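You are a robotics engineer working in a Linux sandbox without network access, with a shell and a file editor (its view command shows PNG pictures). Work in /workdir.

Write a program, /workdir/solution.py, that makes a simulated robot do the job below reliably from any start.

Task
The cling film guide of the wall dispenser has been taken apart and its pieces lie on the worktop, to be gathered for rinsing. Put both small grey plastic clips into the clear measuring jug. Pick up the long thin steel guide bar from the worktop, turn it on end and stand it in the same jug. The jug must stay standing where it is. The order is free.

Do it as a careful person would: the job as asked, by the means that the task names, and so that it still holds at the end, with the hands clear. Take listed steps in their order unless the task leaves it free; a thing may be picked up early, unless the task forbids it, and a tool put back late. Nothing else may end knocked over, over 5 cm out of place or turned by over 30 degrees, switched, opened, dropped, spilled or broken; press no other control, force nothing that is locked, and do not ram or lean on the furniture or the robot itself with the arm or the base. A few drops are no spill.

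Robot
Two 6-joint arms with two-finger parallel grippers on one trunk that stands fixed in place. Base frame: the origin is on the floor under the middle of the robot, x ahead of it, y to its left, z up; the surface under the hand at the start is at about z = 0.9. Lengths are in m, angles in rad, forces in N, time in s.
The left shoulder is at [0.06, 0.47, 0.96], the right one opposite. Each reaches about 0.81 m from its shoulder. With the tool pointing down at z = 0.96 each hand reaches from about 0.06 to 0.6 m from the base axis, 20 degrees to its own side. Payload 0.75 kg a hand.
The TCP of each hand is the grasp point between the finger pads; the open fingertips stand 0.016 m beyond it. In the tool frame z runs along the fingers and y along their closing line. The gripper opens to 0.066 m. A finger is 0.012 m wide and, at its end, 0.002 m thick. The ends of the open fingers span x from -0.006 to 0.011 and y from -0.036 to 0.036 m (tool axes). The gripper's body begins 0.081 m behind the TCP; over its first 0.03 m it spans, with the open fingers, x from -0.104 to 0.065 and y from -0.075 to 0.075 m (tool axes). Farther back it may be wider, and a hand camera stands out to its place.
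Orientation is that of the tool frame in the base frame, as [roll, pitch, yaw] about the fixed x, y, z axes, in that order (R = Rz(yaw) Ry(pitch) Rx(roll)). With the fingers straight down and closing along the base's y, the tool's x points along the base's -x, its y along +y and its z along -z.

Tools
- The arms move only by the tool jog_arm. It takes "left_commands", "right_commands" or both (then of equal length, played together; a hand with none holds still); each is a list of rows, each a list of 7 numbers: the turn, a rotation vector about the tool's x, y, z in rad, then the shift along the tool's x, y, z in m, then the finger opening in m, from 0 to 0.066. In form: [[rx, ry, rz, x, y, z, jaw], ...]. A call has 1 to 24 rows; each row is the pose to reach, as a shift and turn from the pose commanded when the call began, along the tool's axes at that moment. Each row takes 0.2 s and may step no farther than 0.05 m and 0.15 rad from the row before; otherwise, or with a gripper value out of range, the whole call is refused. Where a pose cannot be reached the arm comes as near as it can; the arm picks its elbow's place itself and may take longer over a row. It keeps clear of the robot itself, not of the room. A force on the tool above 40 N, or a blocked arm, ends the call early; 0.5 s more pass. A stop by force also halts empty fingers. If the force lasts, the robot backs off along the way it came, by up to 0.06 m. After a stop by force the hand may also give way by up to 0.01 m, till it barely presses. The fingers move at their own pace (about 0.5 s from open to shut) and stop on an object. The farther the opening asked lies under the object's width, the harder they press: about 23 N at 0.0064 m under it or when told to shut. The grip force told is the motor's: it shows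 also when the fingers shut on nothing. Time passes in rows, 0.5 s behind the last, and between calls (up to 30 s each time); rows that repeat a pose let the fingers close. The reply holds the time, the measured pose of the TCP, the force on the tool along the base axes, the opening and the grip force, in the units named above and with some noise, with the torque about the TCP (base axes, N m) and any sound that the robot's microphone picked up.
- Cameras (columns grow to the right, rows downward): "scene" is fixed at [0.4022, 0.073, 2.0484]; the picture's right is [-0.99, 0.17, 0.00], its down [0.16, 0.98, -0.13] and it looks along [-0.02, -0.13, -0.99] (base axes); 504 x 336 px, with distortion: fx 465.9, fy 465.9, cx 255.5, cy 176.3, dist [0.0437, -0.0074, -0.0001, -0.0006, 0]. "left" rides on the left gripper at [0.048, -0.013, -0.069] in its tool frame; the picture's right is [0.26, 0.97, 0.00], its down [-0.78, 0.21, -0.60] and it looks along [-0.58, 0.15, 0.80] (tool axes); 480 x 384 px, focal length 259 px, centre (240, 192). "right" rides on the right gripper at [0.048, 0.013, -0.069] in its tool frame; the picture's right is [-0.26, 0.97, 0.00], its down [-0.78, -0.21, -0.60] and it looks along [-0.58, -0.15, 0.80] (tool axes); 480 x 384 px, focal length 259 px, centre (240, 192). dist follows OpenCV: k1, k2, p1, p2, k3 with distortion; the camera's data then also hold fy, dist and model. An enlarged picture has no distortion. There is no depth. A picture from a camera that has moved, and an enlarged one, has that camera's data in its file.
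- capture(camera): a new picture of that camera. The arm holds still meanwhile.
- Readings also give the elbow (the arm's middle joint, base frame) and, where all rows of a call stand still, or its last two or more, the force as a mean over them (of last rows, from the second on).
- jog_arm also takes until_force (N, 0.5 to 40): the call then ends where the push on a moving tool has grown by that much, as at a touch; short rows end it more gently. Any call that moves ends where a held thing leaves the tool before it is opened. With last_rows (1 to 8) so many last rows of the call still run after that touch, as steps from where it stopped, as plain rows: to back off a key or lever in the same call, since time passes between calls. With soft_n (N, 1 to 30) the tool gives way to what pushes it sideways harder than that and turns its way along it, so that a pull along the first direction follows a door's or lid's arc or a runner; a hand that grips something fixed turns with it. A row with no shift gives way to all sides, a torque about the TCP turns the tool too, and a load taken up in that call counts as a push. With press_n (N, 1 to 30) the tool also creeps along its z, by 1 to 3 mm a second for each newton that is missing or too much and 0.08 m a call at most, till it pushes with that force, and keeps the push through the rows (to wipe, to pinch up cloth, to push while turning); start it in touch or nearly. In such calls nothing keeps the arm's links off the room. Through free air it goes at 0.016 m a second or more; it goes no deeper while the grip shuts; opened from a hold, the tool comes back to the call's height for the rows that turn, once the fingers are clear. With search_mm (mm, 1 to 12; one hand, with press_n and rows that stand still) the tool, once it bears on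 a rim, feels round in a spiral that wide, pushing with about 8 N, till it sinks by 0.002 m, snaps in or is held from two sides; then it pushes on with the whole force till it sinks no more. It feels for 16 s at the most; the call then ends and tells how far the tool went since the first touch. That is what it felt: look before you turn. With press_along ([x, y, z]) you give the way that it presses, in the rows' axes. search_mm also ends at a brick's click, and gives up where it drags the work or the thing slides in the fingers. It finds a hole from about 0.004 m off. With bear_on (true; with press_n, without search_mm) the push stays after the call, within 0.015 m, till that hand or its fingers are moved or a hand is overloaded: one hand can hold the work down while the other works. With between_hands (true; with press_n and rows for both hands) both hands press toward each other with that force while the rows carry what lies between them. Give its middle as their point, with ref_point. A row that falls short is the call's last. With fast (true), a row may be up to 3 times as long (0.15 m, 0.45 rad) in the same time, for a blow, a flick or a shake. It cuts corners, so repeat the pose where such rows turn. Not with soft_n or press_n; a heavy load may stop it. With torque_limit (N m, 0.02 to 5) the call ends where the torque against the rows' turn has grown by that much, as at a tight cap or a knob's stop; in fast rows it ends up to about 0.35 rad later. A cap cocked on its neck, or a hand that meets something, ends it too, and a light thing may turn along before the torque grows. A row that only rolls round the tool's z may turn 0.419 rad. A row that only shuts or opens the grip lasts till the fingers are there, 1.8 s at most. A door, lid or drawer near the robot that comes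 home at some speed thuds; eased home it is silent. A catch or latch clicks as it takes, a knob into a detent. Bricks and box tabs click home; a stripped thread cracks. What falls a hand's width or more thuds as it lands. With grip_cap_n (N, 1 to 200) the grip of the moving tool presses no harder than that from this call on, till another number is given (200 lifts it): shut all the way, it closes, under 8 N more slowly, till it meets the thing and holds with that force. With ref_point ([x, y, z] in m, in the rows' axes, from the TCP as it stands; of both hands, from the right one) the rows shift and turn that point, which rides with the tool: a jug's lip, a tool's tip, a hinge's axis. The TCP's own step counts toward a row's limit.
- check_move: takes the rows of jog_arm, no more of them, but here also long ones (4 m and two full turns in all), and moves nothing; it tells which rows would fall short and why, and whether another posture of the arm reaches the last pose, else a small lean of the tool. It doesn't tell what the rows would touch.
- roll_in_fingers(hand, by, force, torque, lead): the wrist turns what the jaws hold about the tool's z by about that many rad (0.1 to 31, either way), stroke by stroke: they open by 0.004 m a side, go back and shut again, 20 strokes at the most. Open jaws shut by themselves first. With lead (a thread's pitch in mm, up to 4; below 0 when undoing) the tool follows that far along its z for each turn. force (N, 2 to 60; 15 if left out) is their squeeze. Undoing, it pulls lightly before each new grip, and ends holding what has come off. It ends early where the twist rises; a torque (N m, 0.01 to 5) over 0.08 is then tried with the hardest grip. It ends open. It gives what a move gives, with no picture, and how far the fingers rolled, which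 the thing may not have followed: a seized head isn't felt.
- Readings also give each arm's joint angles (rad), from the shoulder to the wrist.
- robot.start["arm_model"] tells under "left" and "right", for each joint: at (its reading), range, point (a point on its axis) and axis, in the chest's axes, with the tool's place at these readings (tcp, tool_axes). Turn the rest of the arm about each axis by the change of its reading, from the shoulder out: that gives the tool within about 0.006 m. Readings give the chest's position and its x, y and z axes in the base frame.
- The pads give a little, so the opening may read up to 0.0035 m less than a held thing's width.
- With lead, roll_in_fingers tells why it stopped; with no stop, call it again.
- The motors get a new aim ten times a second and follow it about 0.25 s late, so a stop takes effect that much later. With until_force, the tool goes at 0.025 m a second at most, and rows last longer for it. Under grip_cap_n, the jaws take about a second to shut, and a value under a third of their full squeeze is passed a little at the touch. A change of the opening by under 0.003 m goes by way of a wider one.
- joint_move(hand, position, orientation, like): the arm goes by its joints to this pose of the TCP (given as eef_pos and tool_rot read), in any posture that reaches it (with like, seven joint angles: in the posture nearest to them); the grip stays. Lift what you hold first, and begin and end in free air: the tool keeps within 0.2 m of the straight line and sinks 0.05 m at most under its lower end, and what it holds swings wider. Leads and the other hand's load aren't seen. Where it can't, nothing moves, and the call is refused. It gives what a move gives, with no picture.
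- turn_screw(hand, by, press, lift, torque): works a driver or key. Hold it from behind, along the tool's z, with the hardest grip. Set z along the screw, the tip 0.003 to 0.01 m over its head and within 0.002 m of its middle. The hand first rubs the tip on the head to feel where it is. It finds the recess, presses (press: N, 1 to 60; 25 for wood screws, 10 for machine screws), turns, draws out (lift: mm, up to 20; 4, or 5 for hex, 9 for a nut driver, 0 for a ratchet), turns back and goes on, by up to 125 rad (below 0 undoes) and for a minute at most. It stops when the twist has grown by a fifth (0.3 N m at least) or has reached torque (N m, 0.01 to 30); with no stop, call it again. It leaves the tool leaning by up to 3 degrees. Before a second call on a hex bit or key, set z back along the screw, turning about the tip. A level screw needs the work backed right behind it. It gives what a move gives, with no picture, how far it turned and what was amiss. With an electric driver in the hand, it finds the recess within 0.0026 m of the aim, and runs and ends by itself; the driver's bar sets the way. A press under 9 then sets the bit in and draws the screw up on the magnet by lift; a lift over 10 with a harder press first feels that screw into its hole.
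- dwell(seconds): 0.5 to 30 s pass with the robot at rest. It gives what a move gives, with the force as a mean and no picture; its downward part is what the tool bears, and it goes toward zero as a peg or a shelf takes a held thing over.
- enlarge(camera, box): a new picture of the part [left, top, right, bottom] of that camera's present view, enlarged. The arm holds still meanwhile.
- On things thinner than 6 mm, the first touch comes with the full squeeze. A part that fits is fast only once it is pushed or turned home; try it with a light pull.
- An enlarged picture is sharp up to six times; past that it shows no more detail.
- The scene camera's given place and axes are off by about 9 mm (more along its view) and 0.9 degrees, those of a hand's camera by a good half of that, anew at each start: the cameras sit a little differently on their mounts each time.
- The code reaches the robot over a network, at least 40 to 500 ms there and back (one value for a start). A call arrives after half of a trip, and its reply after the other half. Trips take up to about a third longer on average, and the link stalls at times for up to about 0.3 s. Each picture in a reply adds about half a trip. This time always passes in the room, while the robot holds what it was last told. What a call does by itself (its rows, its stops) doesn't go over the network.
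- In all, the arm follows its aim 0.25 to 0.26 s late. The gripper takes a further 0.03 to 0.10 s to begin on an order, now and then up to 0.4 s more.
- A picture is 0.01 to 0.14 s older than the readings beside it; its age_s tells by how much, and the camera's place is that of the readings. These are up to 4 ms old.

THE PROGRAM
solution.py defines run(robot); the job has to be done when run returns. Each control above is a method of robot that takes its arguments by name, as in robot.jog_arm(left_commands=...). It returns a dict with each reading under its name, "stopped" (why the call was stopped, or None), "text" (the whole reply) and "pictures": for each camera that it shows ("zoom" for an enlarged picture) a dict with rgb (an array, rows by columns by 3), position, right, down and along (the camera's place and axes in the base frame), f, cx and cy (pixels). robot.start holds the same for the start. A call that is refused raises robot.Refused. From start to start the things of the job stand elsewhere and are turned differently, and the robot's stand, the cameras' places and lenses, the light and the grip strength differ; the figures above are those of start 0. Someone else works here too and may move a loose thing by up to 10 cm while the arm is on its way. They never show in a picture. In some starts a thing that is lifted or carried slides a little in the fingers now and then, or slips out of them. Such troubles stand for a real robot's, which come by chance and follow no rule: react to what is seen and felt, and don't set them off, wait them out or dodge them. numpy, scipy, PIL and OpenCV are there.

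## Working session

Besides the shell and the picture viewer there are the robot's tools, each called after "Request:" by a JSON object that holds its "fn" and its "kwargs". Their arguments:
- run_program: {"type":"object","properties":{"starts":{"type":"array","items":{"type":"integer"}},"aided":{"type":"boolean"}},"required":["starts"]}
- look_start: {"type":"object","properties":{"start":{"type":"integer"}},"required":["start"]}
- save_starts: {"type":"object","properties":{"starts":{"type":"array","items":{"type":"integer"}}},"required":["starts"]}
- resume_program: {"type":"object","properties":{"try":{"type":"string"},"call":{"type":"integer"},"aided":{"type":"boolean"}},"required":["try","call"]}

Start 0 reads:
time: 0.0
left_eef_pos: [0.3005, 0.4701, 1.1584]
left_tool_rot: [3.141, -0.006, -3.141]
left_ft_force: [0.7, 0.2, 0.6]
left_torque: [-0.03, -0.03, 0.0]
left_gripper_width: 0.0659
left_grip_force: 0.1
left_joint angles: [0.0, -0.337, 0.0, 1.585, 0.0, 1.901, -0.002]
left_elbow: [0.017, 0.4708, 1.2619]
right_eef_pos: [0.3004, -0.4706, 1.1578]
right_tool_rot: [-3.139, -0.007, 3.138]
right_ft_force: [-0.3, 0.1, -0.7]
right_torque: [0.0, 0.04, -0.01]
right_gripper_width: 0.0659
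right_grip_force: 0.1
right_joint angles: [0.0, -0.335, 0.0, 1.585, -0.002, 1.901, 0.002]
right_elbow: [0.0179, -0.4696, 1.2636]
chest position: [-0.0001, -0.0001, 0.96]
chest axes: [[1.0, 0.0, 0.0], [0.0, 1.0, 0.0], [0.0, 0.0, 1.0]]
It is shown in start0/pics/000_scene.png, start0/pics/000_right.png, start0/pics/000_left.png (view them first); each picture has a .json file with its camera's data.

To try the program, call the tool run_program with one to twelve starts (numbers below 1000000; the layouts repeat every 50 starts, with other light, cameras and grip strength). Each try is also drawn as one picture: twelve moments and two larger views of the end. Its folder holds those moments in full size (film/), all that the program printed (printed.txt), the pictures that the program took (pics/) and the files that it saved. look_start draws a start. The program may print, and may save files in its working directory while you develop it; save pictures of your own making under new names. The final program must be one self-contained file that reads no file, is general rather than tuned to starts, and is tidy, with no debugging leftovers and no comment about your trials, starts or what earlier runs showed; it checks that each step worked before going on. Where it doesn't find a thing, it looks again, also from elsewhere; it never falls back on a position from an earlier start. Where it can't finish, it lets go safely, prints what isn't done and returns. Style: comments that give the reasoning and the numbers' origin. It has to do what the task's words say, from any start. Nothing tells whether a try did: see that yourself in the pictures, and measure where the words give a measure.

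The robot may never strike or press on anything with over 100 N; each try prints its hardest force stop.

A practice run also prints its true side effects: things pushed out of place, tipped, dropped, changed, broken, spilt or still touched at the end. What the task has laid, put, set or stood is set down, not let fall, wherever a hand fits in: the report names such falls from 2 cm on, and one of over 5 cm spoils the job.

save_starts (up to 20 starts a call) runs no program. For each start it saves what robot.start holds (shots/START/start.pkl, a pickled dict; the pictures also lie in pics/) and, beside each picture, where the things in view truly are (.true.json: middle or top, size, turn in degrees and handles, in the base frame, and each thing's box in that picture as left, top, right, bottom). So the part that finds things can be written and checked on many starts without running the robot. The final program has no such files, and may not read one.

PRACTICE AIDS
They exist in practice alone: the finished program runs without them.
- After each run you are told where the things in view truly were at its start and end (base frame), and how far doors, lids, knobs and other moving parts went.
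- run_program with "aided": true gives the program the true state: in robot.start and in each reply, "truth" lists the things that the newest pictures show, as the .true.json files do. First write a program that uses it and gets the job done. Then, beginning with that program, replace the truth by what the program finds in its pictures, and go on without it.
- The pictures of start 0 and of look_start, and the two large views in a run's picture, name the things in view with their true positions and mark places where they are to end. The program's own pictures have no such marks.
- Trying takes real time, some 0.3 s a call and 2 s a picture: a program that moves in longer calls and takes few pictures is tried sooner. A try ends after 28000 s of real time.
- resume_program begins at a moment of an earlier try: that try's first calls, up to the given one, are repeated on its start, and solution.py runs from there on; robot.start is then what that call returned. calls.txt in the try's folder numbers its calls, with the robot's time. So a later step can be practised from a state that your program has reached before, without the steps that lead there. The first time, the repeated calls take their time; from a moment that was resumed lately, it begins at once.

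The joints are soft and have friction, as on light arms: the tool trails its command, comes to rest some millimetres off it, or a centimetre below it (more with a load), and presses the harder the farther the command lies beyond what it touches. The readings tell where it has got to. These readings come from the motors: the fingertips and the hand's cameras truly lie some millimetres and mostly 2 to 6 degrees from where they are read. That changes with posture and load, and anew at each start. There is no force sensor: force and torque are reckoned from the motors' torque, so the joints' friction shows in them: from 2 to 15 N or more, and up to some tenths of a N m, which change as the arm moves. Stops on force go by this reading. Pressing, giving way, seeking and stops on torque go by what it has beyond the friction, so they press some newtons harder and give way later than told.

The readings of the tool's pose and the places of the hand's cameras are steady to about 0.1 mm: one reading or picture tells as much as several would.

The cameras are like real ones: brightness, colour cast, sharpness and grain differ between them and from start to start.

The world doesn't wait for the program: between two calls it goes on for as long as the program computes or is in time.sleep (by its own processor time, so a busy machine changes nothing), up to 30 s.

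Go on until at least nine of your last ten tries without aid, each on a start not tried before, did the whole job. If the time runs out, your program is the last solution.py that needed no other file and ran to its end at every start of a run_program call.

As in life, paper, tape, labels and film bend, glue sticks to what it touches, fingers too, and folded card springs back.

```bash
cd /workdir; ls -laR . | head -50; cat start0/pics/*.json; nproc; free -g; python3 -c "import cv2, scipy, numpy; print(cv2.__version__, scipy.__version__, numpy.__version__)"; pip list 2>/dev/null
```

```text
.:
total 16
drwxr-xr-x  4 agent agent 4096 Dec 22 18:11 .
drwxr-xr-x 22 root  root  4096 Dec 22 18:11 ..
drwxr-xr-x  2 agent agent 4096 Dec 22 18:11 pics
drwxr-xr-x  3 agent agent 4096 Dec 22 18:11 start0

./pics:
total 8
drwxr-xr-x 2 agent agent 4096 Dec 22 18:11 .
drwxr-xr-x 4 agent agent 4096 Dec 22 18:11 ..

./start0:
total 12
drwxr-xr-x 3 agent agent 4096 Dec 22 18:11 .
drwxr-xr-x 4 agent agent 4096 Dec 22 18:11 ..
drwxr-xr-x 2 agent agent 4096 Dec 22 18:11 pics

./start0/pics:
total 748
drwxr-xr-x 2 agent agent   4096 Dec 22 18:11 .
drwxr-xr-x 3 agent agent   4096 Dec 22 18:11 ..
-rw-r--r-- 1 agent agent    198 Jan  1  1970 000_left.json
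-rw-r--r-- 1 agent agent 239916 Jan  1  1970 000_left.png
-rw-r--r-- 1 agent agent    198 Jan  1  1970 000_right.json
-rw-r--r-- 1 agent agent 263709 Jan  1  1970 000_right.png
-rw-r--r-- 1 agent agent    275 Jan  1  1970 000_scene.json
-rw-r--r-- 1 agent agent 236640 Jan  1  1970 000_scene.png
{"position": [0.253, 0.4578, 1.2279], "right": [-0.2569, 0.9664, -0.0013], "down": [0.7784, 0.2078, 0.5924], "along": [0.5727, 0.1511, -0.8057], "f": 258.7, "cx": 240.0, "cy": 192.0, "age_s": 0.042}{"position": [0.2534, -0.4575, 1.228], "right": [0.2591, 0.9658, -0.0063], "down": [0.779, -0.205, 0.5926], "along": [0.5711, -0.1584, -0.8055], "f": 258.7, "cx": 240.0, "cy": 192.0, "age_s": 0.022}{"position": [0.4022, 0.073, 2.0484], "right": [-0.9862, 0.1655, 0.0], "down": [0.164, 0.9776, -0.1323], "along": [-0.0219, -0.1304, -0.9912], "f": 465.9, "cx": 255.5, "cy": 176.3, "fy": 465.9, "dist": [0.0437, -0.0074, -0.0001, -0.0006, 0], "model": "radial", "age_s": 0.03}2
               total        used        free      shared  buff/cache   available
Mem:               3           0           3           0           0           3
Swap:              0           0           0
4.12.0 1.16.1 2.3.5
```

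View /workdir/start0/pics/000_scene.png

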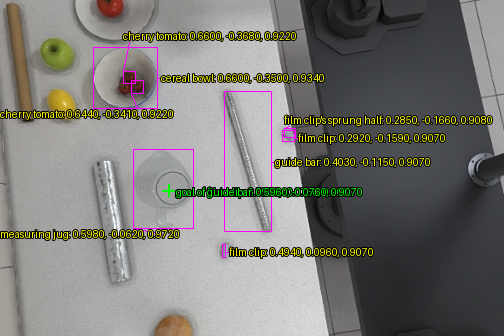

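View /workdir/start0/pics/000_right.png

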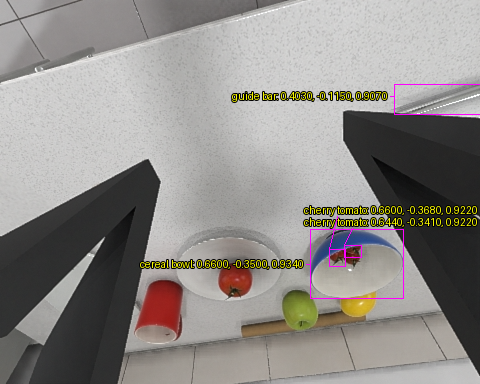

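View /workdir/start0/pics/000_left.png

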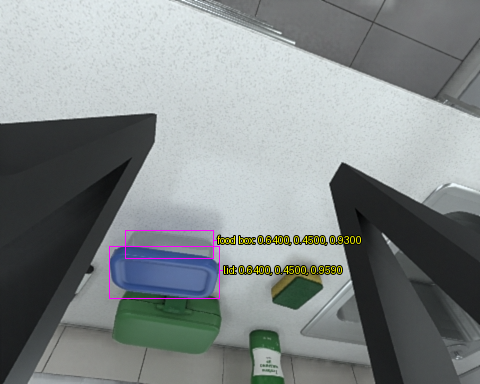

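Request:
{"fn": "save_starts", "kwargs": {"starts": [0,1,2,3,4,5,6,7,8,9,10,11,12,13,14,15,16,17,18,19]}}

```text
shots/0: start.pkl, pics/000_scene.true.json, pics/000_right.true.json, pics/000_left.true.json
shots/1: start.pkl, pics/000_scene.true.json, pics/000_right.true.json, pics/000_left.true.json
shots/2: start.pkl, pics/000_scene.true.json, pics/000_right.true.json, pics/000_left.true.json
shots/3: start.pkl, pics/000_scene.true.json, pics/000_right.true.json, pics/000_left.true.json
shots/4: start.pkl, pics/000_scene.true.json, pics/000_right.true.json, pics/000_left.true.json
shots/5: start.pkl, pics/000_scene.true.json, pics/000_right.true.json, pics/000_left.true.json
shots/6: start.pkl, pics/000_scene.true.json, pics/000_right.true.json, pics/000_left.true.json
shots/7: start.pkl, pics/000_scene.true.json, pics/000_right.true.json, pics/000_left.true.json
shots/8: start.pkl, pics/000_scene.true.json, pics/000_right.true.json, pics/000_left.true.json
shots/9: start.pkl, pics/000_scene.true.json, pics/000_right.true.json, pics/000_left.true.json
shots/10: start.pkl, pics/000_scene.true.json, pics/000_right.true.json, pics/000_left.true.json
shots/11: start.pkl, pics/000_scene.true.json, pics/000_right.true.json, pics/000_left.true.json
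shots/12: start.pkl, pics/000_scene.true.json, pics/000_right.true.json, pics/000_left.true.json
shots/13: start.pkl, pics/000_scene.true.json, pics/000_right.true.json, pics/000_left.true.json
shots/14: start.pkl, pics/000_scene.true.json, pics/000_right.true.json, pics/000_left.true.json
shots/15: start.pkl, pics/000_scene.true.json, pics/000_right.true.json, pics/000_left.true.json
shots/16: start.pkl, pics/000_scene.true.json, pics/000_right.true.json, pics/000_left.true.json
shots/17: start.pkl, pics/000_scene.true.json, pics/000_right.true.json, pics/000_left.true.json
shots/18: start.pkl, pics/000_scene.true.json, pics/000_right.true.json, pics/000_left.true.json
shots/19: start.pkl, pics/000_scene.true.json, pics/000_right.true.json, pics/000_left.true.json
```

```bash
cd /workdir; ls shots/0 shots/0/pics; cat shots/0/pics/000_scene.true.json; python3 -c "
import pickle
s=pickle.load(open('shots/0/start.pkl','rb'))
for k,v in s.items():
    if k=='pictures':
        for c,p in v.items(): print(c,{a:(b if a!='rgb' else b.shape) for a,b in p.items()})
    else: print(k,repr(v))
"
```

```text
shots/0:
pics
start.pkl

shots/0/pics:
000_left.json
000_left.png
000_left.true.json
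000_right.json
000_right.png
000_right.true.json
000_scene.json
000_scene.png
000_scene.true.json
{"time_s": 0.0, "things": [{"name": "film clip", "centre": [0.494, 0.096, 0.907], "size": [0.03, 0.009, 0.015], "yaw": -101.0, "tilt": 3, "foot_top_z": [0.9, 0.915], "box": [222, 244, 225, 257]}, {"name": "measuring jug", "centre": [0.598, -0.062, 0.972], "size": [0.173, 0.12, 0.145], "yaw": 81.0, "tilt": 0, "foot_top_z": [0.9, 1.045], "handles": [[0.611, 0.018, 0.98]], "box": [133, 149, 193, 228]}, {"name": "film clip", "centre": [0.292, -0.159, 0.907], "size": [0.03, 0.009, 0.015], "yaw": -48.0, "tilt": 3, "foot_top_z": [0.9, 0.915], "box": [282, 130, 294, 141]}, {"name": "guide bar", "centre": [0.403, -0.115, 0.907], "size": [0.367, 0.014, 0.014], "yaw": -83.0, "tilt": 0, "foot_top_z": [0.9, 0.914], "box": [224, 91, 271, 231]}, {"name": "lid", "centre": [0.64, 0.45, 0.959], "size": [0.17, 0.098, 0.017], "yaw": -84.0, "tilt": 0, "foot_top_z": [0.951, 0.968]}, {"name": "film clip's sprung half", "centre": [0.285, -0.166, 0.908], "moves": "turns", "axis": [-0.67, 0.74, 0.0], "pivot": [0.289, -0.162, 0.914], "now": -6.0, "shut_open": [-6.0, 28.0], "box": [284, 128, 295, 137]}, {"name": "food box", "centre": [0.64, 0.45, 0.93], "size": [0.162, 0.09, 0.061], "yaw": -84.0, "tilt": 0, "foot_top_z": [0.9, 0.961]}, {"name": "cherry tomato", "centre": [0.644, -0.341, 0.922], "size": [0.03, 0.03, 0.027], "yaw": -10.0, "tilt": 0, "foot_top_z": [0.908, 0.935], "box": [131, 80, 143, 93]}, {"name": "cherry tomato", "centre": [0.66, -0.368, 0.922], "size": [0.03, 0.03, 0.027], "yaw": -90.0, "tilt": 0, "foot_top_z": [0.908, 0.935], "box": [123, 71, 135, 83]}, {"name": "cereal bowl", "centre": [0.66, -0.35, 0.934], "size": [0.15, 0.148, 0.068], "yaw": -90.0, "tilt": 0, "foot_top_z": [0.9, 0.968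], "box": [93, 47, 157, 108]}]}stopped None
text 'time: 0.0\nleft_eef_pos: [0.3005, 0.4701, 1.1584]\nleft_tool_rot: [3.141, -0.006, -3.141]\nleft_ft_force: [0.7, 0.2, 0.6]\nleft_torque: [-0.03, -0.03, 0.0]\nleft_gripper_width: 0.0659\nleft_grip_force: 0.1\nleft_joint angles: [0.0, -0.337, 0.0, 1.585, 0.0, 1.901, -0.002]\nleft_elbow: [0.017, 0.4708, 1.2619]\nright_eef_pos: [0.3004, -0.4706, 1.1578]\nright_tool_rot: [-3.139, -0.007, 3.138]\nright_ft_force: [-0.3, 0.1, -0.7]\nright_torque: [0.0, 0.04, -0.01]\nright_gripper_width: 0.0659\nright_grip_force: 0.1\nright_joint angles: [0.0, -0.335, 0.0, 1.585, -0.002, 1.901, 0.002]\nright_elbow: [0.0179, -0.4696, 1.2636]\nchest position: [-0.0001, -0.0001, 0.96]\nchest axes: [[1.0, 0.0, 0.0], [0.0, 1.0, 0.0], [0.0, 0.0, 1.0]]'
time 0.0
left_eef_pos [0.3005, 0.4701, 1.1584]
left_tool_rot [3.141, -0.006, -3.141]
left_ft_force [0.7, 0.2, 0.6]
left_torque [-0.03, -0.03, 0.0]
left_gripper_width 0.0659
left_grip_force 0.1
left_joint angles [0.0, -0.337, 0.0, 1.585, 0.0, 1.901, -0.002]
left_elbow [0.017, 0.4708, 1.2619]
right_eef_pos [0.3004, -0.4706, 1.1578]
right_tool_rot [-3.139, -0.007, 3.138]
right_ft_force [-0.3, 0.1, -0.7]
right_torque [0.0, 0.04, -0.01]
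right_gripper_width 0.0659
right_grip_force 0.1
right_joint angles [0.0, -0.335, 0.0, 1.585, -0.002, 1.901, 0.002]
right_elbow [0.0179, -0.4696, 1.2636]
chest position [-0.0001, -0.0001, 0.96]
chest axes [[1.0, 0.0, 0.0], [0.0, 1.0, 0.0], [0.0, 0.0, 1.0]]
scene {'position': array([0.4022, 0.073 , 2.0484]), 'right': array([-0.9862,  0.1655,  0.    ]), 'down': array([ 0.164 ,  0.9776, -0.1323]), 'along': array([-0.0219, -0.1304, -0.9912]), 'f': 465.9, 'cx': 255.5, 'cy': 176.3, 'fy': 465.9, 'dist': array([ 0.0437, -0.0074, -0.0001, -0.0006,  0.    ]), 'model': 'radial', 'age_s': 0.03, 'rgb': (336, 504, 3)}
right {'position': array([ 0.2534, -0.4575,  1.228 ]), 'right': array([ 0.2591,  0.9658, -0.0063]), 'down': array([ 0.779 , -0.205 ,  0.5926]), 'along': array([ 0.5711, -0.1584, -0.8055]), 'f': 258.7, 'cx': 240.0, 'cy': 192.0, 'age_s': 0.022, 'rgb': (384, 480, 3)}
left {'position': array([0.253 , 0.4578, 1.2279]), 'right': array([-0.2569,  0.9664, -0.0013]), 'down': array([0.7784, 0.2078, 0.5924]), 'along': array([ 0.5727,  0.1511, -0.8057]), 'f': 258.7, 'cx': 240.0, 'cy': 192.0, 'age_s': 0.042, 'rgb': (384, 480, 3)}
arm_model {'left': {'at': [-0.00052, -0.33685, 0.0, 1.58441, 0.00017, 1.90049, -0.00087], 'range': [[-3.05433, 3.05433], [-1.81514, 1.22173], [0.0, 0.0], [0.03491, 3.10669], [-3.05433, 3.05433], [-1.8326, 2.19911], [-3.05433, 3.05433]], 'point': [[0.06, 0.47, -0.0481], [0.06, 0.47, 0.0], [0.06, 0.47, 0.0], [0.0171, 0.47, 0.3028], [0.2067, 0.4701, 0.3663], [0.3015, 0.4701, 0.3981], [0.3009, 0.4701, 0.2934]], 'axis': [[0.0, 0.0, -1.0], [-0.0005, 1.0, 0.0], [0.0, 0.0, 0.0], [-0.0005, 1.0, 0.0], [-0.9482, -0.0005, -0.3176], [-0.0004, 1.0, -0.0002], [0.0064, 0.0002, 1.0]], 'slides': [False, False, False, False, False, False, False], 'tcp': [0.3003, 0.4701, 0.1984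], 'tool_axes': [[-1.0, -0.0003, 0.0057], [-0.0003, 1.0, -0.0002], [-0.0057, -0.0002, -1.0]]}, 'right': {'at': [-0.0007, -0.33545, 0.0, 1.58476, -0.00227, 1.90031, 0.00157], 'range': [[-3.05433, 3.05433], [-1.81514, 1.22173], [0.0, 0.0], [0.03491, 3.10669], [-3.05433, 3.05433], [-1.8326, 2.19911], [-3.05433, 3.05433]], 'point': [[0.06, -0.47, -0.048], [0.06, -0.47, 0.0], [0.06, -0.47, 0.0], [0.0175, -0.47, 0.3029], [0.2072, -0.4701, 0.3661], [0.3021, -0.4702, 0.3977], [0.3012, -0.4704, 0.2929]], 'axis': [[0.0, 0.0, 1.0], [0.0007, 1.0, 0.0], [0.0, 0.0, 0.0], [0.0007, 1.0, 0.0], [0.9488, -0.0006, 0.316], [0.0014, 1.0, -0.0022], [-0.0081, -0.0022, -1.0]], 'slides': [False, False, False, False, False, False, False], 'tcp': [0.3005, -0.4706, 0.1979], 'tool_axes': [[-1.0, 0.0037, 0.0073], [0.0037, 1.0, -0.0022], [-0.0073, -0.0022, -1.0]]}}
```

Request:
{"fn": "save_starts", "kwargs": {"starts": [20,21,22,23,24,25,26,27,28,29,30,31,32,33,34,35,36,37,38,39]}}

```text
shots/20: start.pkl, pics/000_scene.true.json, pics/000_right.true.json, pics/000_left.true.json
shots/21: start.pkl, pics/000_scene.true.json, pics/000_right.true.json, pics/000_left.true.json
shots/22: start.pkl, pics/000_scene.true.json, pics/000_right.true.json, pics/000_left.true.json
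shots/23: start.pkl, pics/000_scene.true.json, pics/000_right.true.json, pics/000_left.true.json
shots/24: start.pkl, pics/000_scene.true.json, pics/000_right.true.json, pics/000_left.true.json
shots/25: start.pkl, pics/000_scene.true.json, pics/000_right.true.json, pics/000_left.true.json
shots/26: start.pkl, pics/000_scene.true.json, pics/000_right.true.json, pics/000_left.true.json
shots/27: start.pkl, pics/000_scene.true.json, pics/000_right.true.json, pics/000_left.true.json
shots/28: start.pkl, pics/000_scene.true.json, pics/000_right.true.json, pics/000_left.true.json
shots/29: start.pkl, pics/000_scene.true.json, pics/000_right.true.json, pics/000_left.true.json
shots/30: start.pkl, pics/000_scene.true.json, pics/000_right.true.json, pics/000_left.true.json
shots/31: start.pkl, pics/000_scene.true.json, pics/000_right.true.json, pics/000_left.true.json
shots/32: start.pkl, pics/000_scene.true.json, pics/000_right.true.json, pics/000_left.true.json
shots/33: start.pkl, pics/000_scene.true.json, pics/000_right.true.json, pics/000_left.true.json
shots/34: start.pkl, pics/000_scene.true.json, pics/000_right.true.json, pics/000_left.true.json
shots/35: start.pkl, pics/000_scene.true.json, pics/000_right.true.json, pics/000_left.true.json
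shots/36: start.pkl, pics/000_scene.true.json, pics/000_right.true.json, pics/000_left.true.json
shots/37: start.pkl, pics/000_scene.true.json, pics/000_right.true.json, pics/000_left.true.json
shots/38: start.pkl, pics/000_scene.true.json, pics/000_right.true.json, pics/000_left.true.json
shots/39: start.pkl, pics/000_scene.true.json, pics/000_right.true.json, pics/000_left.true.json
```

```bash
cd /workdir; mkdir -p dev; cat > dev/mont.py <<'E'
import sys, cv2, numpy as np
def montage(files, cols, out, scale=1.0, labels=None):
    ims=[cv2.imread(f) if isinstance(f,str) else f for f in files]
    h=max(i.shape[0] for i in ims); w=max(i.shape[1] for i in ims)
    rows=(len(ims)+cols-1)//cols
    M=np.zeros((rows*h,cols*w,3),np.uint8)
    for k,i in enumerate(ims):
        i=i.copy()
        if labels: cv2.putText(i,str(labels[k]),(4,16),0,0.55,(0,0,255),2)
        M[(k//cols)*h:(k//cols)*h+i.shape[0],(k%cols)*w:(k%cols)*w+i.shape[1]]=i
    if scale!=1: M=cv2.resize(M,None,fx=scale,fy=scale,interpolation=cv2.INTER_AREA if scale<1 else cv2.INTER_CUBIC)
    cv2.imwrite(out,M)
if __name__=='__main__':
    import os
    montage(sys.argv[4:],int(sys.argv[2]),sys.argv[1],float(sys.argv[3]),[os.path.basename(f)[:-4] for f in sys.argv[4:]])
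E
python3 -c "
import sys; sys.path.insert(0,'dev')
from mont import *
montage([f'shots/{i}/pics/000_scene.png' for i in range(12)],3,'dev/m0.png',1,list(range(12)))
"
python3 - <<'E'
import json
for i in range(20):
    t=json.load(open(f'/workdir/shots/{i}/pics/000_scene.true.json'))['things']
    c=json.load(open(f'/workdir/shots/{i}/pics/000_scene.json'))
    print(i,c['position'],c['f'])
    for o in t:
        if o['name'] in('film clip','measuring jug','guide bar'): print('   ',o['name'],o['centre'],o['size'],o['yaw'],o['tilt'],o.get('handles',''),o['foot_top_z'])
E
```

```text
0 [0.4022, 0.073, 2.0484] 465.9
    film clip [0.494, 0.096, 0.907] [0.03, 0.009, 0.015] -101.0 3  [0.9, 0.915]
    measuring jug [0.598, -0.062, 0.972] [0.173, 0.12, 0.145] 81.0 0 [[0.611, 0.018, 0.98]] [0.9, 1.045]
    film clip [0.292, -0.159, 0.907] [0.03, 0.009, 0.015] -48.0 3  [0.9, 0.915]
    guide bar [0.403, -0.115, 0.907] [0.367, 0.014, 0.014] -83.0 0  [0.9, 0.914]
1 [0.2037, -0.2046, 2.0152] 465.9
    film clip [0.311, 0.051, 0.907] [0.03, 0.009, 0.015] 33.0 3  [0.9, 0.915]
    measuring jug [0.5, -0.174, 0.972] [0.173, 0.12, 0.145] -34.0 0 [[0.567, -0.218, 0.98]] [0.9, 1.045]
    film clip [0.289, -0.215, 0.907] [0.03, 0.009, 0.015] 165.0 3  [0.9, 0.915]
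    guide bar [0.453, -0.015, 0.907] [0.367, 0.014, 0.014] 3.0 0  [0.9, 0.914]
2 [0.0718, 0.1013, 1.9954] 375.1
    film clip [0.324, 0.171, 0.907] [0.03, 0.009, 0.015] 7.0 3  [0.9, 0.915]
    measuring jug [0.599, 0.047, 0.972] [0.173, 0.12, 0.145] 41.0 0 [[0.66, 0.099, 0.98]] [0.9, 1.045]
    film clip [0.321, 0.057, 0.907] [0.03, 0.009, 0.015] 112.0 3  [0.9, 0.915]
    guide bar [0.368, -0.09, 0.907] [0.367, 0.014, 0.014] 97.0 0  [0.9, 0.914]
3 [0.6602, 0.0795, 1.9726] 397.2
    film clip [0.278, -0.008, 0.907] [0.03, 0.009, 0.015] -16.0 3  [0.9, 0.915]
    measuring jug [0.532, 0.104, 0.972] [0.173, 0.12, 0.145] -102.0 0 [[0.515, 0.025, 0.98]] [0.9, 1.045]
    guide bar [0.396, 0.017, 0.907] [0.367, 0.014, 0.014] 83.0 0  [0.9, 0.914]
4 [0.6296, 0.0225, 1.988] 392.8
    film clip [0.236, 0.082, 0.907] [0.03, 0.009, 0.015] -102.0 3  [0.9, 0.915]
    measuring jug [0.541, 0.041, 0.972] [0.173, 0.12, 0.145] -83.0 0 [[0.551, -0.038, 0.98]] [0.9, 1.045]
    film clip [0.238, 0.032, 0.907] [0.03, 0.009, 0.015] -74.0 3  [0.9, 0.915]
    guide bar [0.375, -0.103, 0.907] [0.367, 0.014, 0.014] 72.0 0  [0.9, 0.914]
5 [0.0742, -0.0159, 2.0243] 379.3
    film clip [0.244, -0.107, 0.907] [0.03, 0.009, 0.015] 15.0 3  [0.9, 0.915]
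    measuring jug [0.52, -0.194, 0.972] [0.173, 0.12, 0.145] -18.0 0 [[0.596, -0.218, 0.98]] [0.9, 1.045]
    film clip [0.307, -0.206, 0.907] [0.03, 0.009, 0.015] -85.0 3  [0.9, 0.915]
    guide bar [0.422, 0.009, 0.907] [0.367, 0.014, 0.014] -2.0 0  [0.9, 0.914]
6 [0.0412, -0.0272, 2.0183] 362.6
    film clip [0.267, -0.055, 0.907] [0.03, 0.009, 0.015] 120.0 3  [0.9, 0.915]
    measuring jug [0.553, -0.003, 0.972] [0.173, 0.12, 0.145] 154.0 0 [[0.48, 0.032, 0.98]] [0.9, 1.045]
    film clip [0.253, -0.118, 0.907] [0.03, 0.009, 0.015] -4.0 3  [0.9, 0.915]
    guide bar [0.407, -0.234, 0.907] [0.367, 0.014, 0.014] -83.0 0  [0.9, 0.914]
7 [-0.0116, 0.073, 1.9803] 372.9
    film clip [0.309, 0.192, 0.907] [0.03, 0.009, 0.015] -17.0 3  [0.9, 0.915]
    measuring jug [0.536, -0.077, 0.972] [0.173, 0.12, 0.145] 116.0 0 [[0.501, -0.004, 0.98]] [0.9, 1.045]
    guide bar [0.42, -0.004, 0.907] [0.367, 0.014, 0.014] 90.0 0  [0.9, 0.914]
8 [0.6771, 0.107, 1.999] 448.9
    film clip [0.366, -0.118, 0.907] [0.03, 0.009, 0.015] -136.0 3  [0.9, 0.915]
    measuring jug [0.544, -0.171, 0.972] [0.173, 0.12, 0.145] -129.0 0 [[0.494, -0.233, 0.98]] [0.9, 1.045]
    film clip [0.359, -0.279, 0.907] [0.03, 0.009, 0.015] -105.0 3  [0.9, 0.915]
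    guide bar [0.266, -0.099, 0.907] [0.367, 0.014, 0.014] 94.0 0  [0.9, 0.914]
9 [0.3415, 0.0778, 2.0481] 465.9
    film clip [0.403, 0.099, 0.907] [0.03, 0.009, 0.015] -78.0 3  [0.9, 0.915]
    measuring jug [0.524, -0.046, 0.972] [0.173, 0.12, 0.145] 54.0 0 [[0.571, 0.019, 0.98]] [0.9, 1.045]
    film clip [0.27, -0.083, 0.907] [0.03, 0.009, 0.015] -10.0 3  [0.9, 0.915]
    guide bar [0.341, -0.045, 0.907] [0.367, 0.014, 0.014] -90.0 0  [0.9, 0.914]
10 [0.5994, -0.0426, 2.0169] 465.9
    film clip [0.315, 0.147, 0.907] [0.03, 0.009, 0.015] 12.0 3  [0.9, 0.915]
    measuring jug [0.573, -0.105, 0.972] [0.173, 0.12, 0.145] 78.0 0 [[0.589, -0.026, 0.98]] [0.9, 1.045]
    film clip [0.446, -0.135, 0.907] [0.03, 0.009, 0.015] 139.0 3  [0.9, 0.915]
    guide bar [0.374, -0.06, 0.907] [0.367, 0.014, 0.014] -81.0 0  [0.9, 0.914]
11 [0.4459, -0.2308, 2.0103] 465.9
    film clip [0.275, 0.043, 0.907] [0.03, 0.009, 0.015] -162.0 3  [0.9, 0.915]
    measuring jug [0.526, -0.041, 0.972] [0.173, 0.12, 0.145] 17.0 0 [[0.603, -0.018, 0.98]] [0.9, 1.045]
    film clip [0.283, -0.047, 0.907] [0.03, 0.009, 0.015] -45.0 3  [0.9, 0.915]
    guide bar [0.365, -0.075, 0.907] [0.367, 0.014, 0.014] -83.0 0  [0.9, 0.914]
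12 [0.4939, -0.098, 2.0238] 395.7
    film clip [0.243, 0.155, 0.907] [0.03, 0.009, 0.015] -23.0 3  [0.9, 0.915]
    measuring jug [0.493, 0.02, 0.972] [0.173, 0.12, 0.145] -155.0 0 [[0.42, -0.014, 0.98]] [0.9, 1.045]
    film clip [0.397, -0.14, 0.907] [0.03, 0.009, 0.015] 95.0 3  [0.9, 0.915]
    guide bar [0.36, -0.04, 0.907] [0.367, 0.014, 0.014] -90.0 0  [0.9, 0.914]
13 [0.6682, 0.0079, 1.9943] 399.2
    measuring jug [0.546, 0.036, 0.972] [0.173, 0.12, 0.145] -53.0 0 [[0.594, -0.028, 0.98]] [0.9, 1.045]
    film clip [0.315, -0.101, 0.907] [0.03, 0.009, 0.015] -94.0 3  [0.9, 0.915]
    guide bar [0.42, -0.113, 0.907] [0.367, 0.014, 0.014] -91.0 0  [0.9, 0.914]
14 [0.6389, 0.1529, 1.9821] 422.5
    film clip [0.268, -0.03, 0.907] [0.03, 0.009, 0.015] -151.0 3  [0.9, 0.915]
    measuring jug [0.546, -0.057, 0.972] [0.173, 0.12, 0.145] -153.0 0 [[0.475, -0.093, 0.98]] [0.9, 1.045]
    film clip [0.242, -0.232, 0.907] [0.03, 0.009, 0.015] -62.0 3  [0.9, 0.915]
    guide bar [0.317, -0.113, 0.907] [0.367, 0.014, 0.014] 93.0 0  [0.9, 0.914]
15 [0.6845, -0.067, 1.9761] 390.5
    film clip [0.32, -0.055, 0.907] [0.03, 0.009, 0.015] -98.0 3  [0.9, 0.915]
    measuring jug [0.557, -0.105, 0.972] [0.173, 0.12, 0.145] 6.0 0 [[0.637, -0.096, 0.98]] [0.9, 1.045]
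    film clip [0.262, -0.081, 0.907] [0.03, 0.009, 0.015] 122.0 3  [0.9, 0.915]
    guide bar [0.388, -0.007, 0.907] [0.367, 0.014, 0.014] -88.0 0  [0.9, 0.914]
16 [0.6252, -0.1003, 1.9898] 397.3
    measuring jug [0.535, -0.058, 0.972] [0.173, 0.12, 0.145] 111.0 0 [[0.506, 0.017, 0.98]] [0.9, 1.045]
    film clip [0.424, -0.16, 0.907] [0.03, 0.009, 0.015] 127.0 3  [0.9, 0.915]
    guide bar [0.347, -0.12, 0.907] [0.367, 0.014, 0.014] -90.0 0  [0.9, 0.914]
17 [0.6286, 0.0248, 2.0193] 430.4
    film clip [0.26, 0.203, 0.907] [0.03, 0.009, 0.015] 152.0 3  [0.9, 0.915]
    measuring jug [0.561, 0.184, 0.972] [0.173, 0.12, 0.145] 107.0 0 [[0.537, 0.261, 0.98]] [0.9, 1.045]
    film clip [0.319, -0.07, 0.907] [0.03, 0.009, 0.015] -104.0 3  [0.9, 0.915]
    guide bar [0.349, 0.219, 0.907] [0.367, 0.014, 0.014] 91.0 0  [0.9, 0.914]
18 [0.222, 0.0874, 2.0415] 465.9
    film clip [0.272, -0.041, 0.907] [0.03, 0.009, 0.015] -152.0 3  [0.9, 0.915]
    measuring jug [0.516, -0.032, 0.972] [0.173, 0.12, 0.145] -105.0 0 [[0.496, -0.11, 0.98]] [0.9, 1.045]
    film clip [0.262, 0.06, 0.907] [0.03, 0.009, 0.015] 87.0 3  [0.9, 0.915]
    guide bar [0.365, -0.019, 0.907] [0.367, 0.014, 0.014] 81.0 0  [0.9, 0.914]
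19 [0.6272, -0.0266, 2.01] 397.6
    film clip [0.39, 0.138, 0.907] [0.03, 0.009, 0.015] -62.0 3  [0.9, 0.915]
    measuring jug [0.556, -0.001, 0.972] [0.173, 0.12, 0.145] -172.0 0 [[0.476, -0.012, 0.98]] [0.9, 1.045]
    film clip [0.298, -0.012, 0.907] [0.03, 0.009, 0.015] -107.0 3  [0.9, 0.915]
    guide bar [0.383, -0.073, 0.907] [0.367, 0.014, 0.014] 100.0 0  [0.9, 0.914]
```

View /workdir/dev/m0.png

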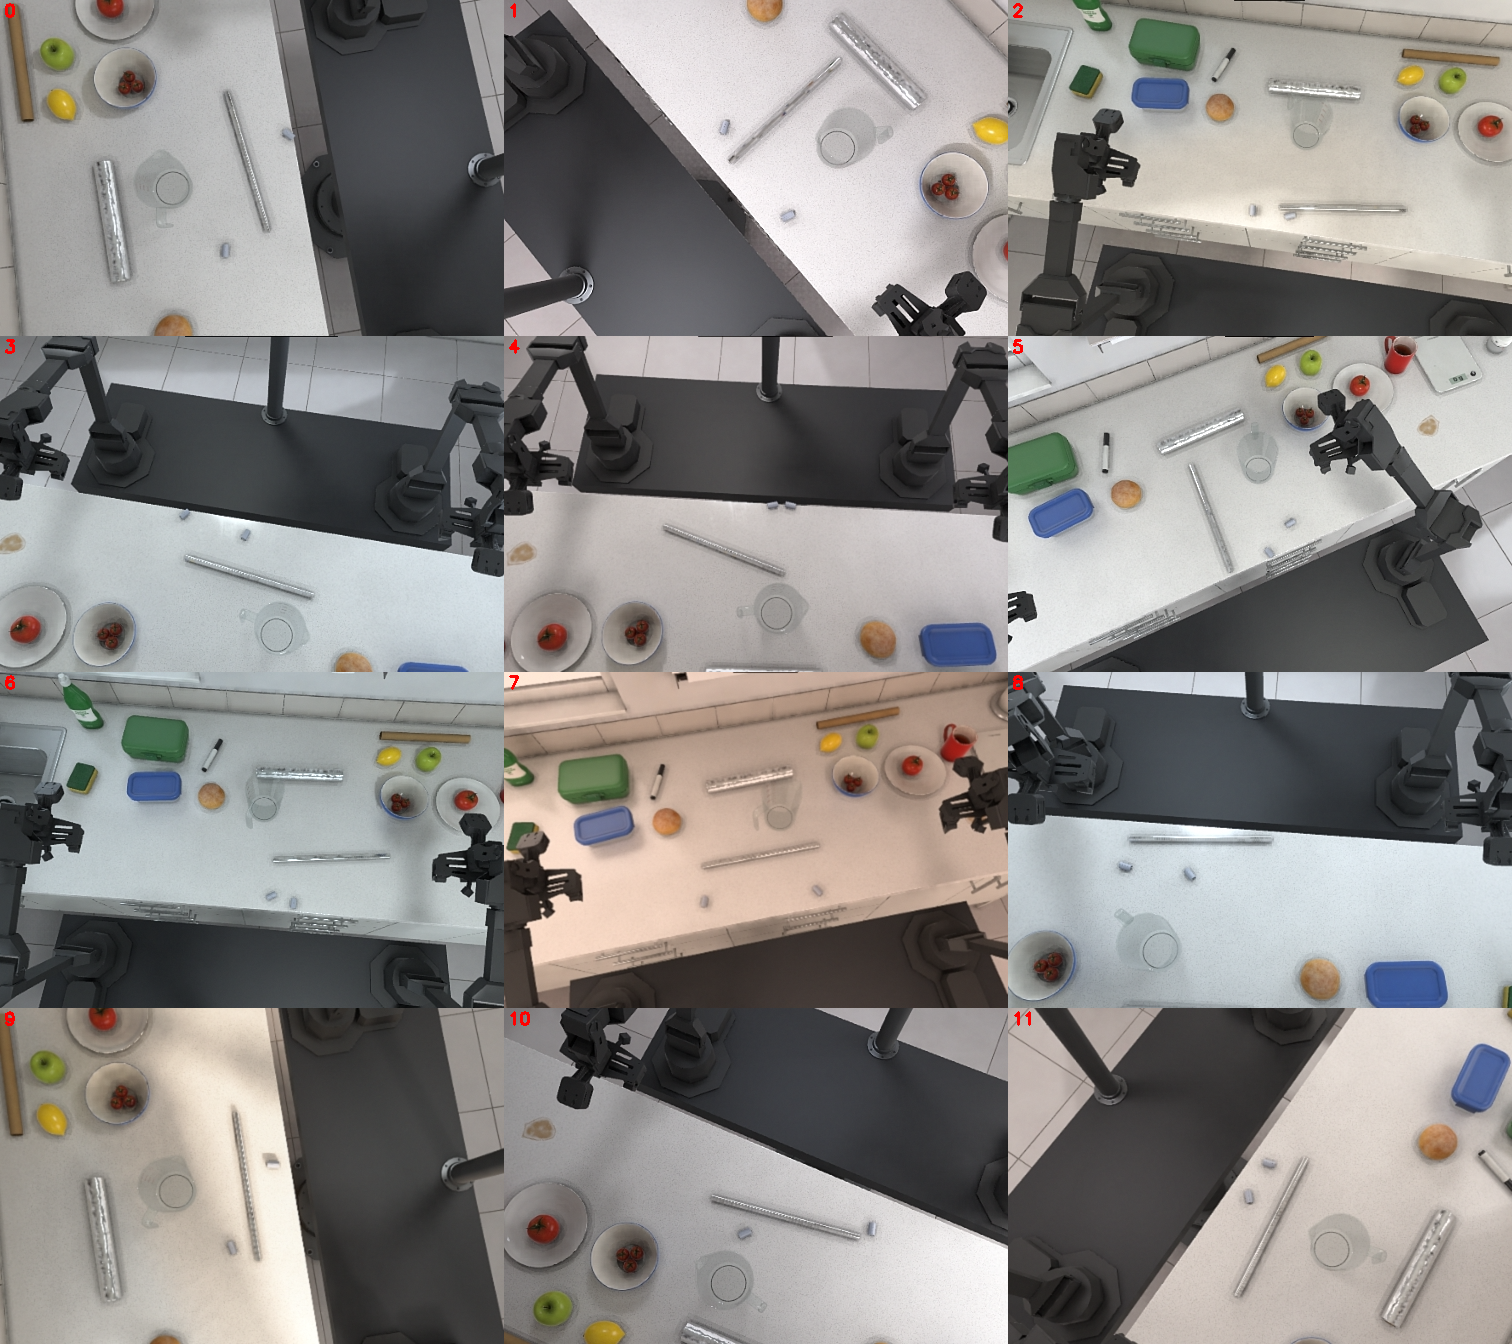

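```bash
cd /workdir; python3 - <<'E'
import json, numpy as np
from collections import Counter
names=Counter()
J=[];B=[];C=[]
for i in range(40):
    t=json.load(open(f'/workdir/shots/{i}/pics/000_scene.true.json'))['things']
    for o in t:
        names[o['name']]+=1
        if o['name']=='measuring jug': J.append(o['centre'][:2])
        if o['name']=='guide bar': B.append(o['centre'][:2]+[o['yaw']%180])
        if o['name']=='film clip': C.append(o['centre'][:2])
print(names)
for n,a in(('jug',J),('bar',B),('clip',C)):
    a=np.array(a); d=np.hypot(a[:,0]-.06,.47-abs(a[:,1]))
    print(n,a.min(0),a.max(0),'dist to nearer shoulder',np.round(np.percentile(d,[0,25,50,75,100]),3))
print(sorted(int(b[2]) for b in B))
E
cat > solution.py <<'E'
import numpy as np, cv2, pickle
def proj(p, X):
    d=np.asarray(X)-p['position']; z=d@p['along']
    return np.array([p['cx']+p['f']*(d@p['right'])/z, p['cy']+p['f']*(d@p['down'])/z])
def run(robot):
    s=robot.start
    print(s.keys()); print(s['truth'])
    T=s['truth']
    if isinstance(T,dict): T=T.get('things',T)
    sc=s['pictures']['scene']
    for o in T:
        if o['name'] in ('film clip','measuring jug','guide bar'):
            u=proj(sc,o['centre']); w={'film clip':30,'measuring jug':60,'guide bar':90}[o['name']]
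            r=robot.enlarge(camera='scene',box=[int(u[0]-w),int(u[1]-w),int(u[0]+w),int(u[1]+w)])
            print(r['text']); print({k:(v if k!='rgb' else v.shape) for k,v in r['pictures']['zoom'].items()})
    r=robot.joint_move(hand='right',position=[0.29,-0.16,1.0],orientation=[np.pi,0,np.pi+0.7])
    print(r['text'],r.keys(), r['pictures'].keys())
    r=robot.capture(camera='right')
    r=robot.enlarge(camera='right',box=[160,60,320,188])
    r=robot.jog_arm(right_commands=[[0,0,0,0,0,0.02,0.04],[0,0,0,0,0,0.04,0.03]])
    print(r['text'],r.keys(), r['pictures'].keys())
    r=robot.capture(camera='right')
    r=robot.capture(camera='scene')
    r=robot.check_move(right_commands=[[0,0,0,0,0,-0.1,0.04],[0,0,0,-0.5,0,0.04,0.03]])
    print(r)
E
```

```text
Counter({'cherry tomato': 95, 'film clip': 75, 'measuring jug': 40, 'guide bar': 40, 'lid': 38, 'food box': 38, 'cereal bowl': 35, "film clip's sprung half": 34, 'tomato': 33, 'side plate': 30, 'bread roll': 28, 'top left kitchen unit drawer': 9, 'sponge': 6, 'mug': 1, 'kitchen scale': 1})
jug [ 0.457 -0.194] [0.687 0.184] dist to nearer shoulder [0.53  0.596 0.629 0.656 0.704]
bar [ 0.266 -0.234  3.   ] [  0.453   0.219 178.   ] dist to nearer shoulder [0.383 0.498 0.521 0.555 0.601]
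clip [ 0.236 -0.279] [0.519 0.203] dist to nearer shoulder [0.3   0.409 0.464 0.499 0.621]
[3, 7, 72, 76, 76, 81, 83, 83, 87, 88, 89, 89, 90, 90, 90, 90, 90, 90, 90, 90, 90, 90, 90, 90, 91, 91, 92, 93, 94, 95, 95, 96, 97, 97, 97, 97, 99, 100, 106, 178]
```

Request:
{"fn": "run_program", "kwargs": {"starts": [0], "aided": true}}

```text
start 0: the program ran to its end; ended at 3 s after 11 calls; force stops 0; side effects: none; picture: runs/003_start0/film.png
truly, at the start (base frame, m): film clip middle [0.494, 0.096, 0.907], turned -101.0 degrees; measuring jug middle [0.598, -0.062, 0.972], turned 81.0 degrees; film clip middle [0.292, -0.159, 0.907], turned -48.0 degrees; guide bar middle [0.403, -0.115, 0.907], turned -83.0 degrees; lid middle [0.64, 0.45, 0.959], turned -84.0 degrees; film clip's sprung half middle [0.285, -0.166, 0.908], turned to -6.0 degrees (shut -6.0, open 28.0); food box middle [0.64, 0.45, 0.93], turned -84.0 degrees; cherry tomato middle [0.644, -0.341, 0.922], turned -10.0 degrees; cherry tomato middle [0.66, -0.368, 0.922], turned -90.0 degrees; cereal bowl middle [0.66, -0.35, 0.934], turned -90.0 degrees
truly, at the end (base frame, m): film clip middle [0.494, 0.096, 0.907], turned -101.0 degrees; measuring jug middle [0.598, -0.062, 0.972], turned 81.0 degrees; film clip middle [0.292, -0.159, 0.907], turned -48.0 degrees; guide bar middle [0.403, -0.115, 0.907], turned -83.0 degrees; film clip's sprung half middle [0.285, -0.166, 0.908], turned to -6.0 degrees (shut -6.0, open 28.0); film clip's sprung half middle [0.485, 0.098, 0.908], turned to -6.0 degrees (shut -6.0, open 28.0); top right kitchen unit drawer middle [0.571, -0.145, 0.777], slid to 0.0 (shut 0.0, open 0.575); lid middle [0.64, 0.45, 0.959], turned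 -84.0 degrees; cherry tomato middle [0.644, -0.341, 0.922], turned -10.0 degrees; food box middle [0.64, 0.45, 0.93], turned -84.0 degrees; cereal bowl middle [0.66, -0.35, 0.934], turned -90.0 degrees; cherry tomato middle [0.66, -0.368, 0.922], turned -90.0 degrees; cherry tomato middle [0.676, -0.341, 0.922], turned -50.0 degrees; second right kitchen unit drawer middle [0.571, -0.145, 0.633], slid to 0.0 (shut 0.0, open 0.575)
truly, parts that move: film clip's sprung half turns from -6 (shut) to 28 (open) degrees: -6 at the start, -6 to -6 on the way, -6 at the end; film clip's sprung half turns from -6 (shut) to 28 (open) degrees: -6 at the start, -6 to -6 on the way, -6 at the end; film clip's sprung half turns from -6 (shut) to 28 (open) degrees: -6 at the start, -6 to -6 on the way, -6 at the end; top right kitchen unit drawer slides from 0 (shut) to 575 (open) mm: 0 at the start, 0 to 0 on the way, 0 at the end; second right kitchen unit drawer slides from 0 (shut) to 575 (open) mm: 0 at the start, 0 to 0 on the way, 0 at the end
ow 2: the arm is stretched; short by 0.344 m and 0.0 rad; no clear posture reaches the last pose from here)', 'right hand would fall short': 'row 2 (row 2: the arm is stretched; short by 0.344 m and 0.0 rad; no clear posture reaches the last pose from here)', 'truth': [{'name': 'film clip', 'centre': [0.494, 0.096, 0.907], 'size': [0.03, 0.009, 0.015], 'yaw': -101.0, 'tilt': 3, 'foot_top_z': [0.9, 0.915]}, {'name': 'measuring jug', 'centre': [0.598, -0.062, 0.972], 'size': [0.173, 0.12, 0.145], 'yaw': 81.0, 'tilt': 0, 'foot_top_z': [0.9, 1.045], 'handles': [[0.611, 0.018, 0.98]]}, {'name': 'film clip', 'centre': [0.292, -0.159, 0.907], 'size': [0.03, 0.009, 0.015], 'yaw': -48.0, 'tilt': 3, 'foot_top_z': [0.9, 0.915]}, {'name': 'guide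 bar', 'centre': [0.403, -0.115, 0.907], 'size': [0.367, 0.014, 0.014], 'yaw': -83.0, 'tilt': 0, 'foot_top_z': [0.9, 0.914]}, {'name': "film clip's sprung half", 'centre': [0.285, -0.166, 0.908], 'moves': 'turns', 'axis': [-0.67, 0.74, 0.0], 'pivot': [0.289, -0.162, 0.914], 'now': -6.0, 'shut_open': [-6.0, 28.0]}, {'name': "film clip's sprung half", 'centre': [0.485, 0.098, 0.908], 'moves': 'turns', 'axis': [0.2, 0.98, 0.0], 'pivot': [0.49, 0.097, 0.914], 'now': -6.0, 'shut_open': [-6.0, 28.0]}, {'name': 'top right kitchen unit drawer', 'centre': [0.571, -0.145, 0.777], 'handles': [[0.28, -0.145, 0.796]], 'moves': 'slides', 'axis': [-1.0, 0.0, 0.0], 'now': 0.0, 'shut_open': [0.0, 0.575]}, {'name': 'lid', 'centre': [0.64, 0.45, 0.959], 'size': [0.17, 0.098, 0.017], 'yaw': -84.0, 'tilt': 0, 'foot_top_z': [0.951, 0.968]}, {'name': 'cherry tomato', 'centre': [0.644, -0.341, 0.922], 'size': [0.03, 0.03, 0.027], 'yaw': -10.0, 'tilt': 0, 'foot_top_z': [0.908, 0.935]}, {'name': 'food box', 'centre': [0.64, 0.45, 0.93], 'size': [0.162, 0.09, 0.061], 'yaw': -84.0, 'tilt': 0, 'foot_top_z': [0.9, 0.961]}, {'name': 'cereal bowl', 'centre': [0.66, -0.35, 0.934], 'size': [0.15, 0.148, 0.068], 'yaw': -90.0, 'tilt': 0, 'foot_top_z': [0.9, 0.968]}, {'name': 'cherry tomato', 'centre': [0.66, -0.368, 0.922], 'size': [0.03, 0.03, 0.027], 'yaw': -90.0, 'tilt': 0, 'foot_top_z': [0.908, 0.935]}, {'name': 'cherry tomato', 'centre': [0.676, -0.341, 0.922], 'size': [0.03, 0.03, 0.027], 'yaw': -50.0, 'tilt': 0, 'foot_top_z': [0.908, 0.935]}, {'name': 'second right kitchen unit drawer', 'centre': [0.571, -0.145, 0.633], 'handles': [[0.28, -0.145, 0.652]], 'moves': 'slides', 'axis': [-1.0, 0.0, 0.0], 'now': 0.0, 'shut_open': [0.0, 0.575]}], 'pictures': {}}
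```

```bash
cd /workdir; ls -R runs/003_start0; cat runs/003_start0/calls.txt; tail -n +3 runs/003_start0/printed.txt | cut -c1-500 | head -70; python3 dev/mont.py dev/m.png 3 1 runs/003_start0/pics/*zoom*.png
```

```text
runs/003_start0:
calls.txt
film
film.png
pics
printed.txt
solution.py

runs/003_start0/film:
00_0s.png
01_0s.png
02_0s.png
03_3s.png
04_3s.png
05_3s.png
06_3s.png
07_3s.png
08_3s.png
09_3s.png
10_3s.png
11_3s.png

runs/003_start0/pics:
000_left.json
000_left.png
000_right.json
000_right.png
000_scene.json
000_scene.png
001_zoom.json
001_zoom.png
002_zoom.json
002_zoom.png
003_zoom.json
003_zoom.png
004_zoom.json
004_zoom.png
006_right.json
006_right.png
007_zoom.json
007_zoom.png
009_right.json
009_right.png
010_scene.json
010_scene.png
1 0.1 s enlarge
2 0.1 s enlarge
3 0.2 s enlarge
4 0.3 s enlarge
5 2.1 s joint_move
6 2.2 s capture
7 2.2 s enlarge
8 3.2 s jog_arm
9 3.3 s capture
10 3.4 s capture
11 3.4 s check_move
5.55 times; it has an f, cx and cy of its own
{'position': array([0.4022, 0.073 , 2.0484]), 'right': array([-0.9862,  0.1655,  0.    ]), 'down': array([ 0.164 ,  0.9776, -0.1323]), 'along': array([-0.0219, -0.1304, -0.9912]), 'f': 2585.7, 'cx': 454.0, 'cy': -264.5, 'age_s': 0.033, 'rgb': (332, 504, 3)}
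2.77 times; it has an f, cx and cy of its own
{'position': array([0.4022, 0.073 , 2.0484]), 'right': array([-0.9862,  0.1655,  0.    ]), 'down': array([ 0.164 ,  0.9776, -0.1323]), 'along': array([-0.0219, -0.1304, -0.9912]), 'f': 1289.2, 'cx': 509.4, 'cy': 117.0, 'age_s': 0.046, 'rgb': (332, 504, 3)}
5.53 times; it has an f, cx and cy of its own
{'position': array([0.4022, 0.073 , 2.0484]), 'right': array([-0.9862,  0.1655,  0.    ]), 'down': array([ 0.164 ,  0.9776, -0.1323]), 'along': array([-0.0219, -0.1304, -0.9912]), 'f': 2578.4, 'cx': 99.7, 'cy': 377.7, 'age_s': 0.026, 'rgb': (332, 504, 3)}
1.85 times; it has an f, cx and cy of its own
{'position': array([0.4022, 0.073 , 2.0484]), 'right': array([-0.9862,  0.1655,  0.    ]), 'down': array([ 0.164 ,  0.9776, -0.1323]), 'along': array([-0.0219, -0.1304, -0.9912]), 'f': 859.9, 'cx': 276.7, 'cy': 190.2, 'age_s': 0.039, 'rgb': (332, 504, 3)}
time: 2.1
left_eef_pos: [0.3004, 0.4702, 1.1584]
left_tool_rot: [3.141, -0.006, -3.141]
left_ft_force: [-0.9, -1.3, -2.2]
left_torque: [0.04, -0.3, 0.05]
left_gripper_width: 0.0659
left_grip_force: 0.1
left_joint angles: [0.0, -0.337, 0.0, 1.585, 0.0, 1.901, -0.002]
left_elbow: [0.017, 0.4708, 1.2619]
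right_eef_pos: [0.2912, -0.1615, 0.9995]
right_tool_rot: [-3.137, -0.011, -2.44]
right_ft_force: [2.2, 1.6, 6.8]
right_torque: [-0.35, 0.22, 0.01]
right_gripper_width: 0.0659
right_grip_force: 0.1
right_joint angles: [0.929, 0.11, 0.0, 1.635, -0.002, 1.407, 0.229]
right_elbow: [0.1166, -0.3961, 1.2519]
chest position: [-0.0001, -0.0001, 0.96]
chest axes: [[1.0, 0.0, 0.0], [0.0, 1.0, 0.0], [0.0, 0.0, 1.0]] dict_keys(['stopped', 'text', 'time', 'left_eef_pos', 'left_tool_rot', 'left_ft_force', 'left_torque', 'left_gripper_width', 'left_grip_force', 'left_joint angles', 'left_elbow', 'right_eef_pos', 'right_tool_rot', 'right_ft_force', 'right_torque', 'right_gripper_width', 'right_grip_force', 'right_joint angles', 'right_elbow', 'chest position', 'chest axes', 'truth', 'pictures']) dict_keys([])
time: 3.2
left_eef_pos: [0.3004, 0.4702, 1.1584]
left_tool_rot: [-3.142, -0.007, -3.142]
left_ft_force: [-1.0, -1.0, -2.0]
left_torque: [0.02, -0.31, 0.03]
left_gripper_width: 0.0659
left_grip_force: 0.0
left_joint angles: [0.0, -0.337, 0.0, 1.585, 0.0, 1.901, -0.002]
left_elbow: [0.017, 0.4708, 1.2619]
right_eef_pos: [0.2909, -0.1606, 0.9596]
right_tool_rot: [-3.138, -0.007, -2.44]
right_ft_force: [2.0, 2.8, 7.7]
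right_torque: [-0.38, 0.16, 0.04]
right_gripper_width: 0.0298
right_grip_force: 0.1
right_joint angles: [0.93, 0.141, 0.0, 1.731, -0.002, 1.276, 0.229]
right_elbow: [0.1182, -0.3915, 1.2507]
right joints allow a turn about the tool's z of: [2.793, -3.142]
chest position: [-0.0001, -0.0001, 0.96]
chest axes: [[1.0, 0.0, 0.0], [0.0, 1.0, 0.0], [0.0, 0.0, 1.0]] dict_keys(['stopped', 'text', 'time', 'left_eef_pos', 'left_tool_rot', 'left_ft_force', 'left_torque', 'left_gripper_width', 'left_grip_force', 'left_joint angles', 'left_elbow', 'right_eef_pos', 'right_tool_rot', 'right_ft_force', 'right_torque', 'right_gripper_width', 'right_grip_force', 'right_joint angles', 'right_elbow', "right joints allow a turn about the tool's z of", 'chest position', 'chest axes', 'truth', 'pictures']) dic
{'stopped': None, 'text': 'right hand would fall short: row 2 (row 2: the arm is stretched; short by 0.344 m and 0.0 rad; no clear posture reaches the last pose from here)', 'right hand would fall short': 'row 2 (row 2: the arm is stretched; short by 0.344 m and 0.0 rad; no clear posture reaches the last pose from here)', 'truth': [{'name': 'film clip', 'centre': [0.494, 0.096, 0.907], 'size': [0.03, 0.009, 0.015], 'yaw': -101.0, 'tilt': 3, 'foot_top_z': [0.9, 0.915]}, {'name': 'measuring jug', 
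```

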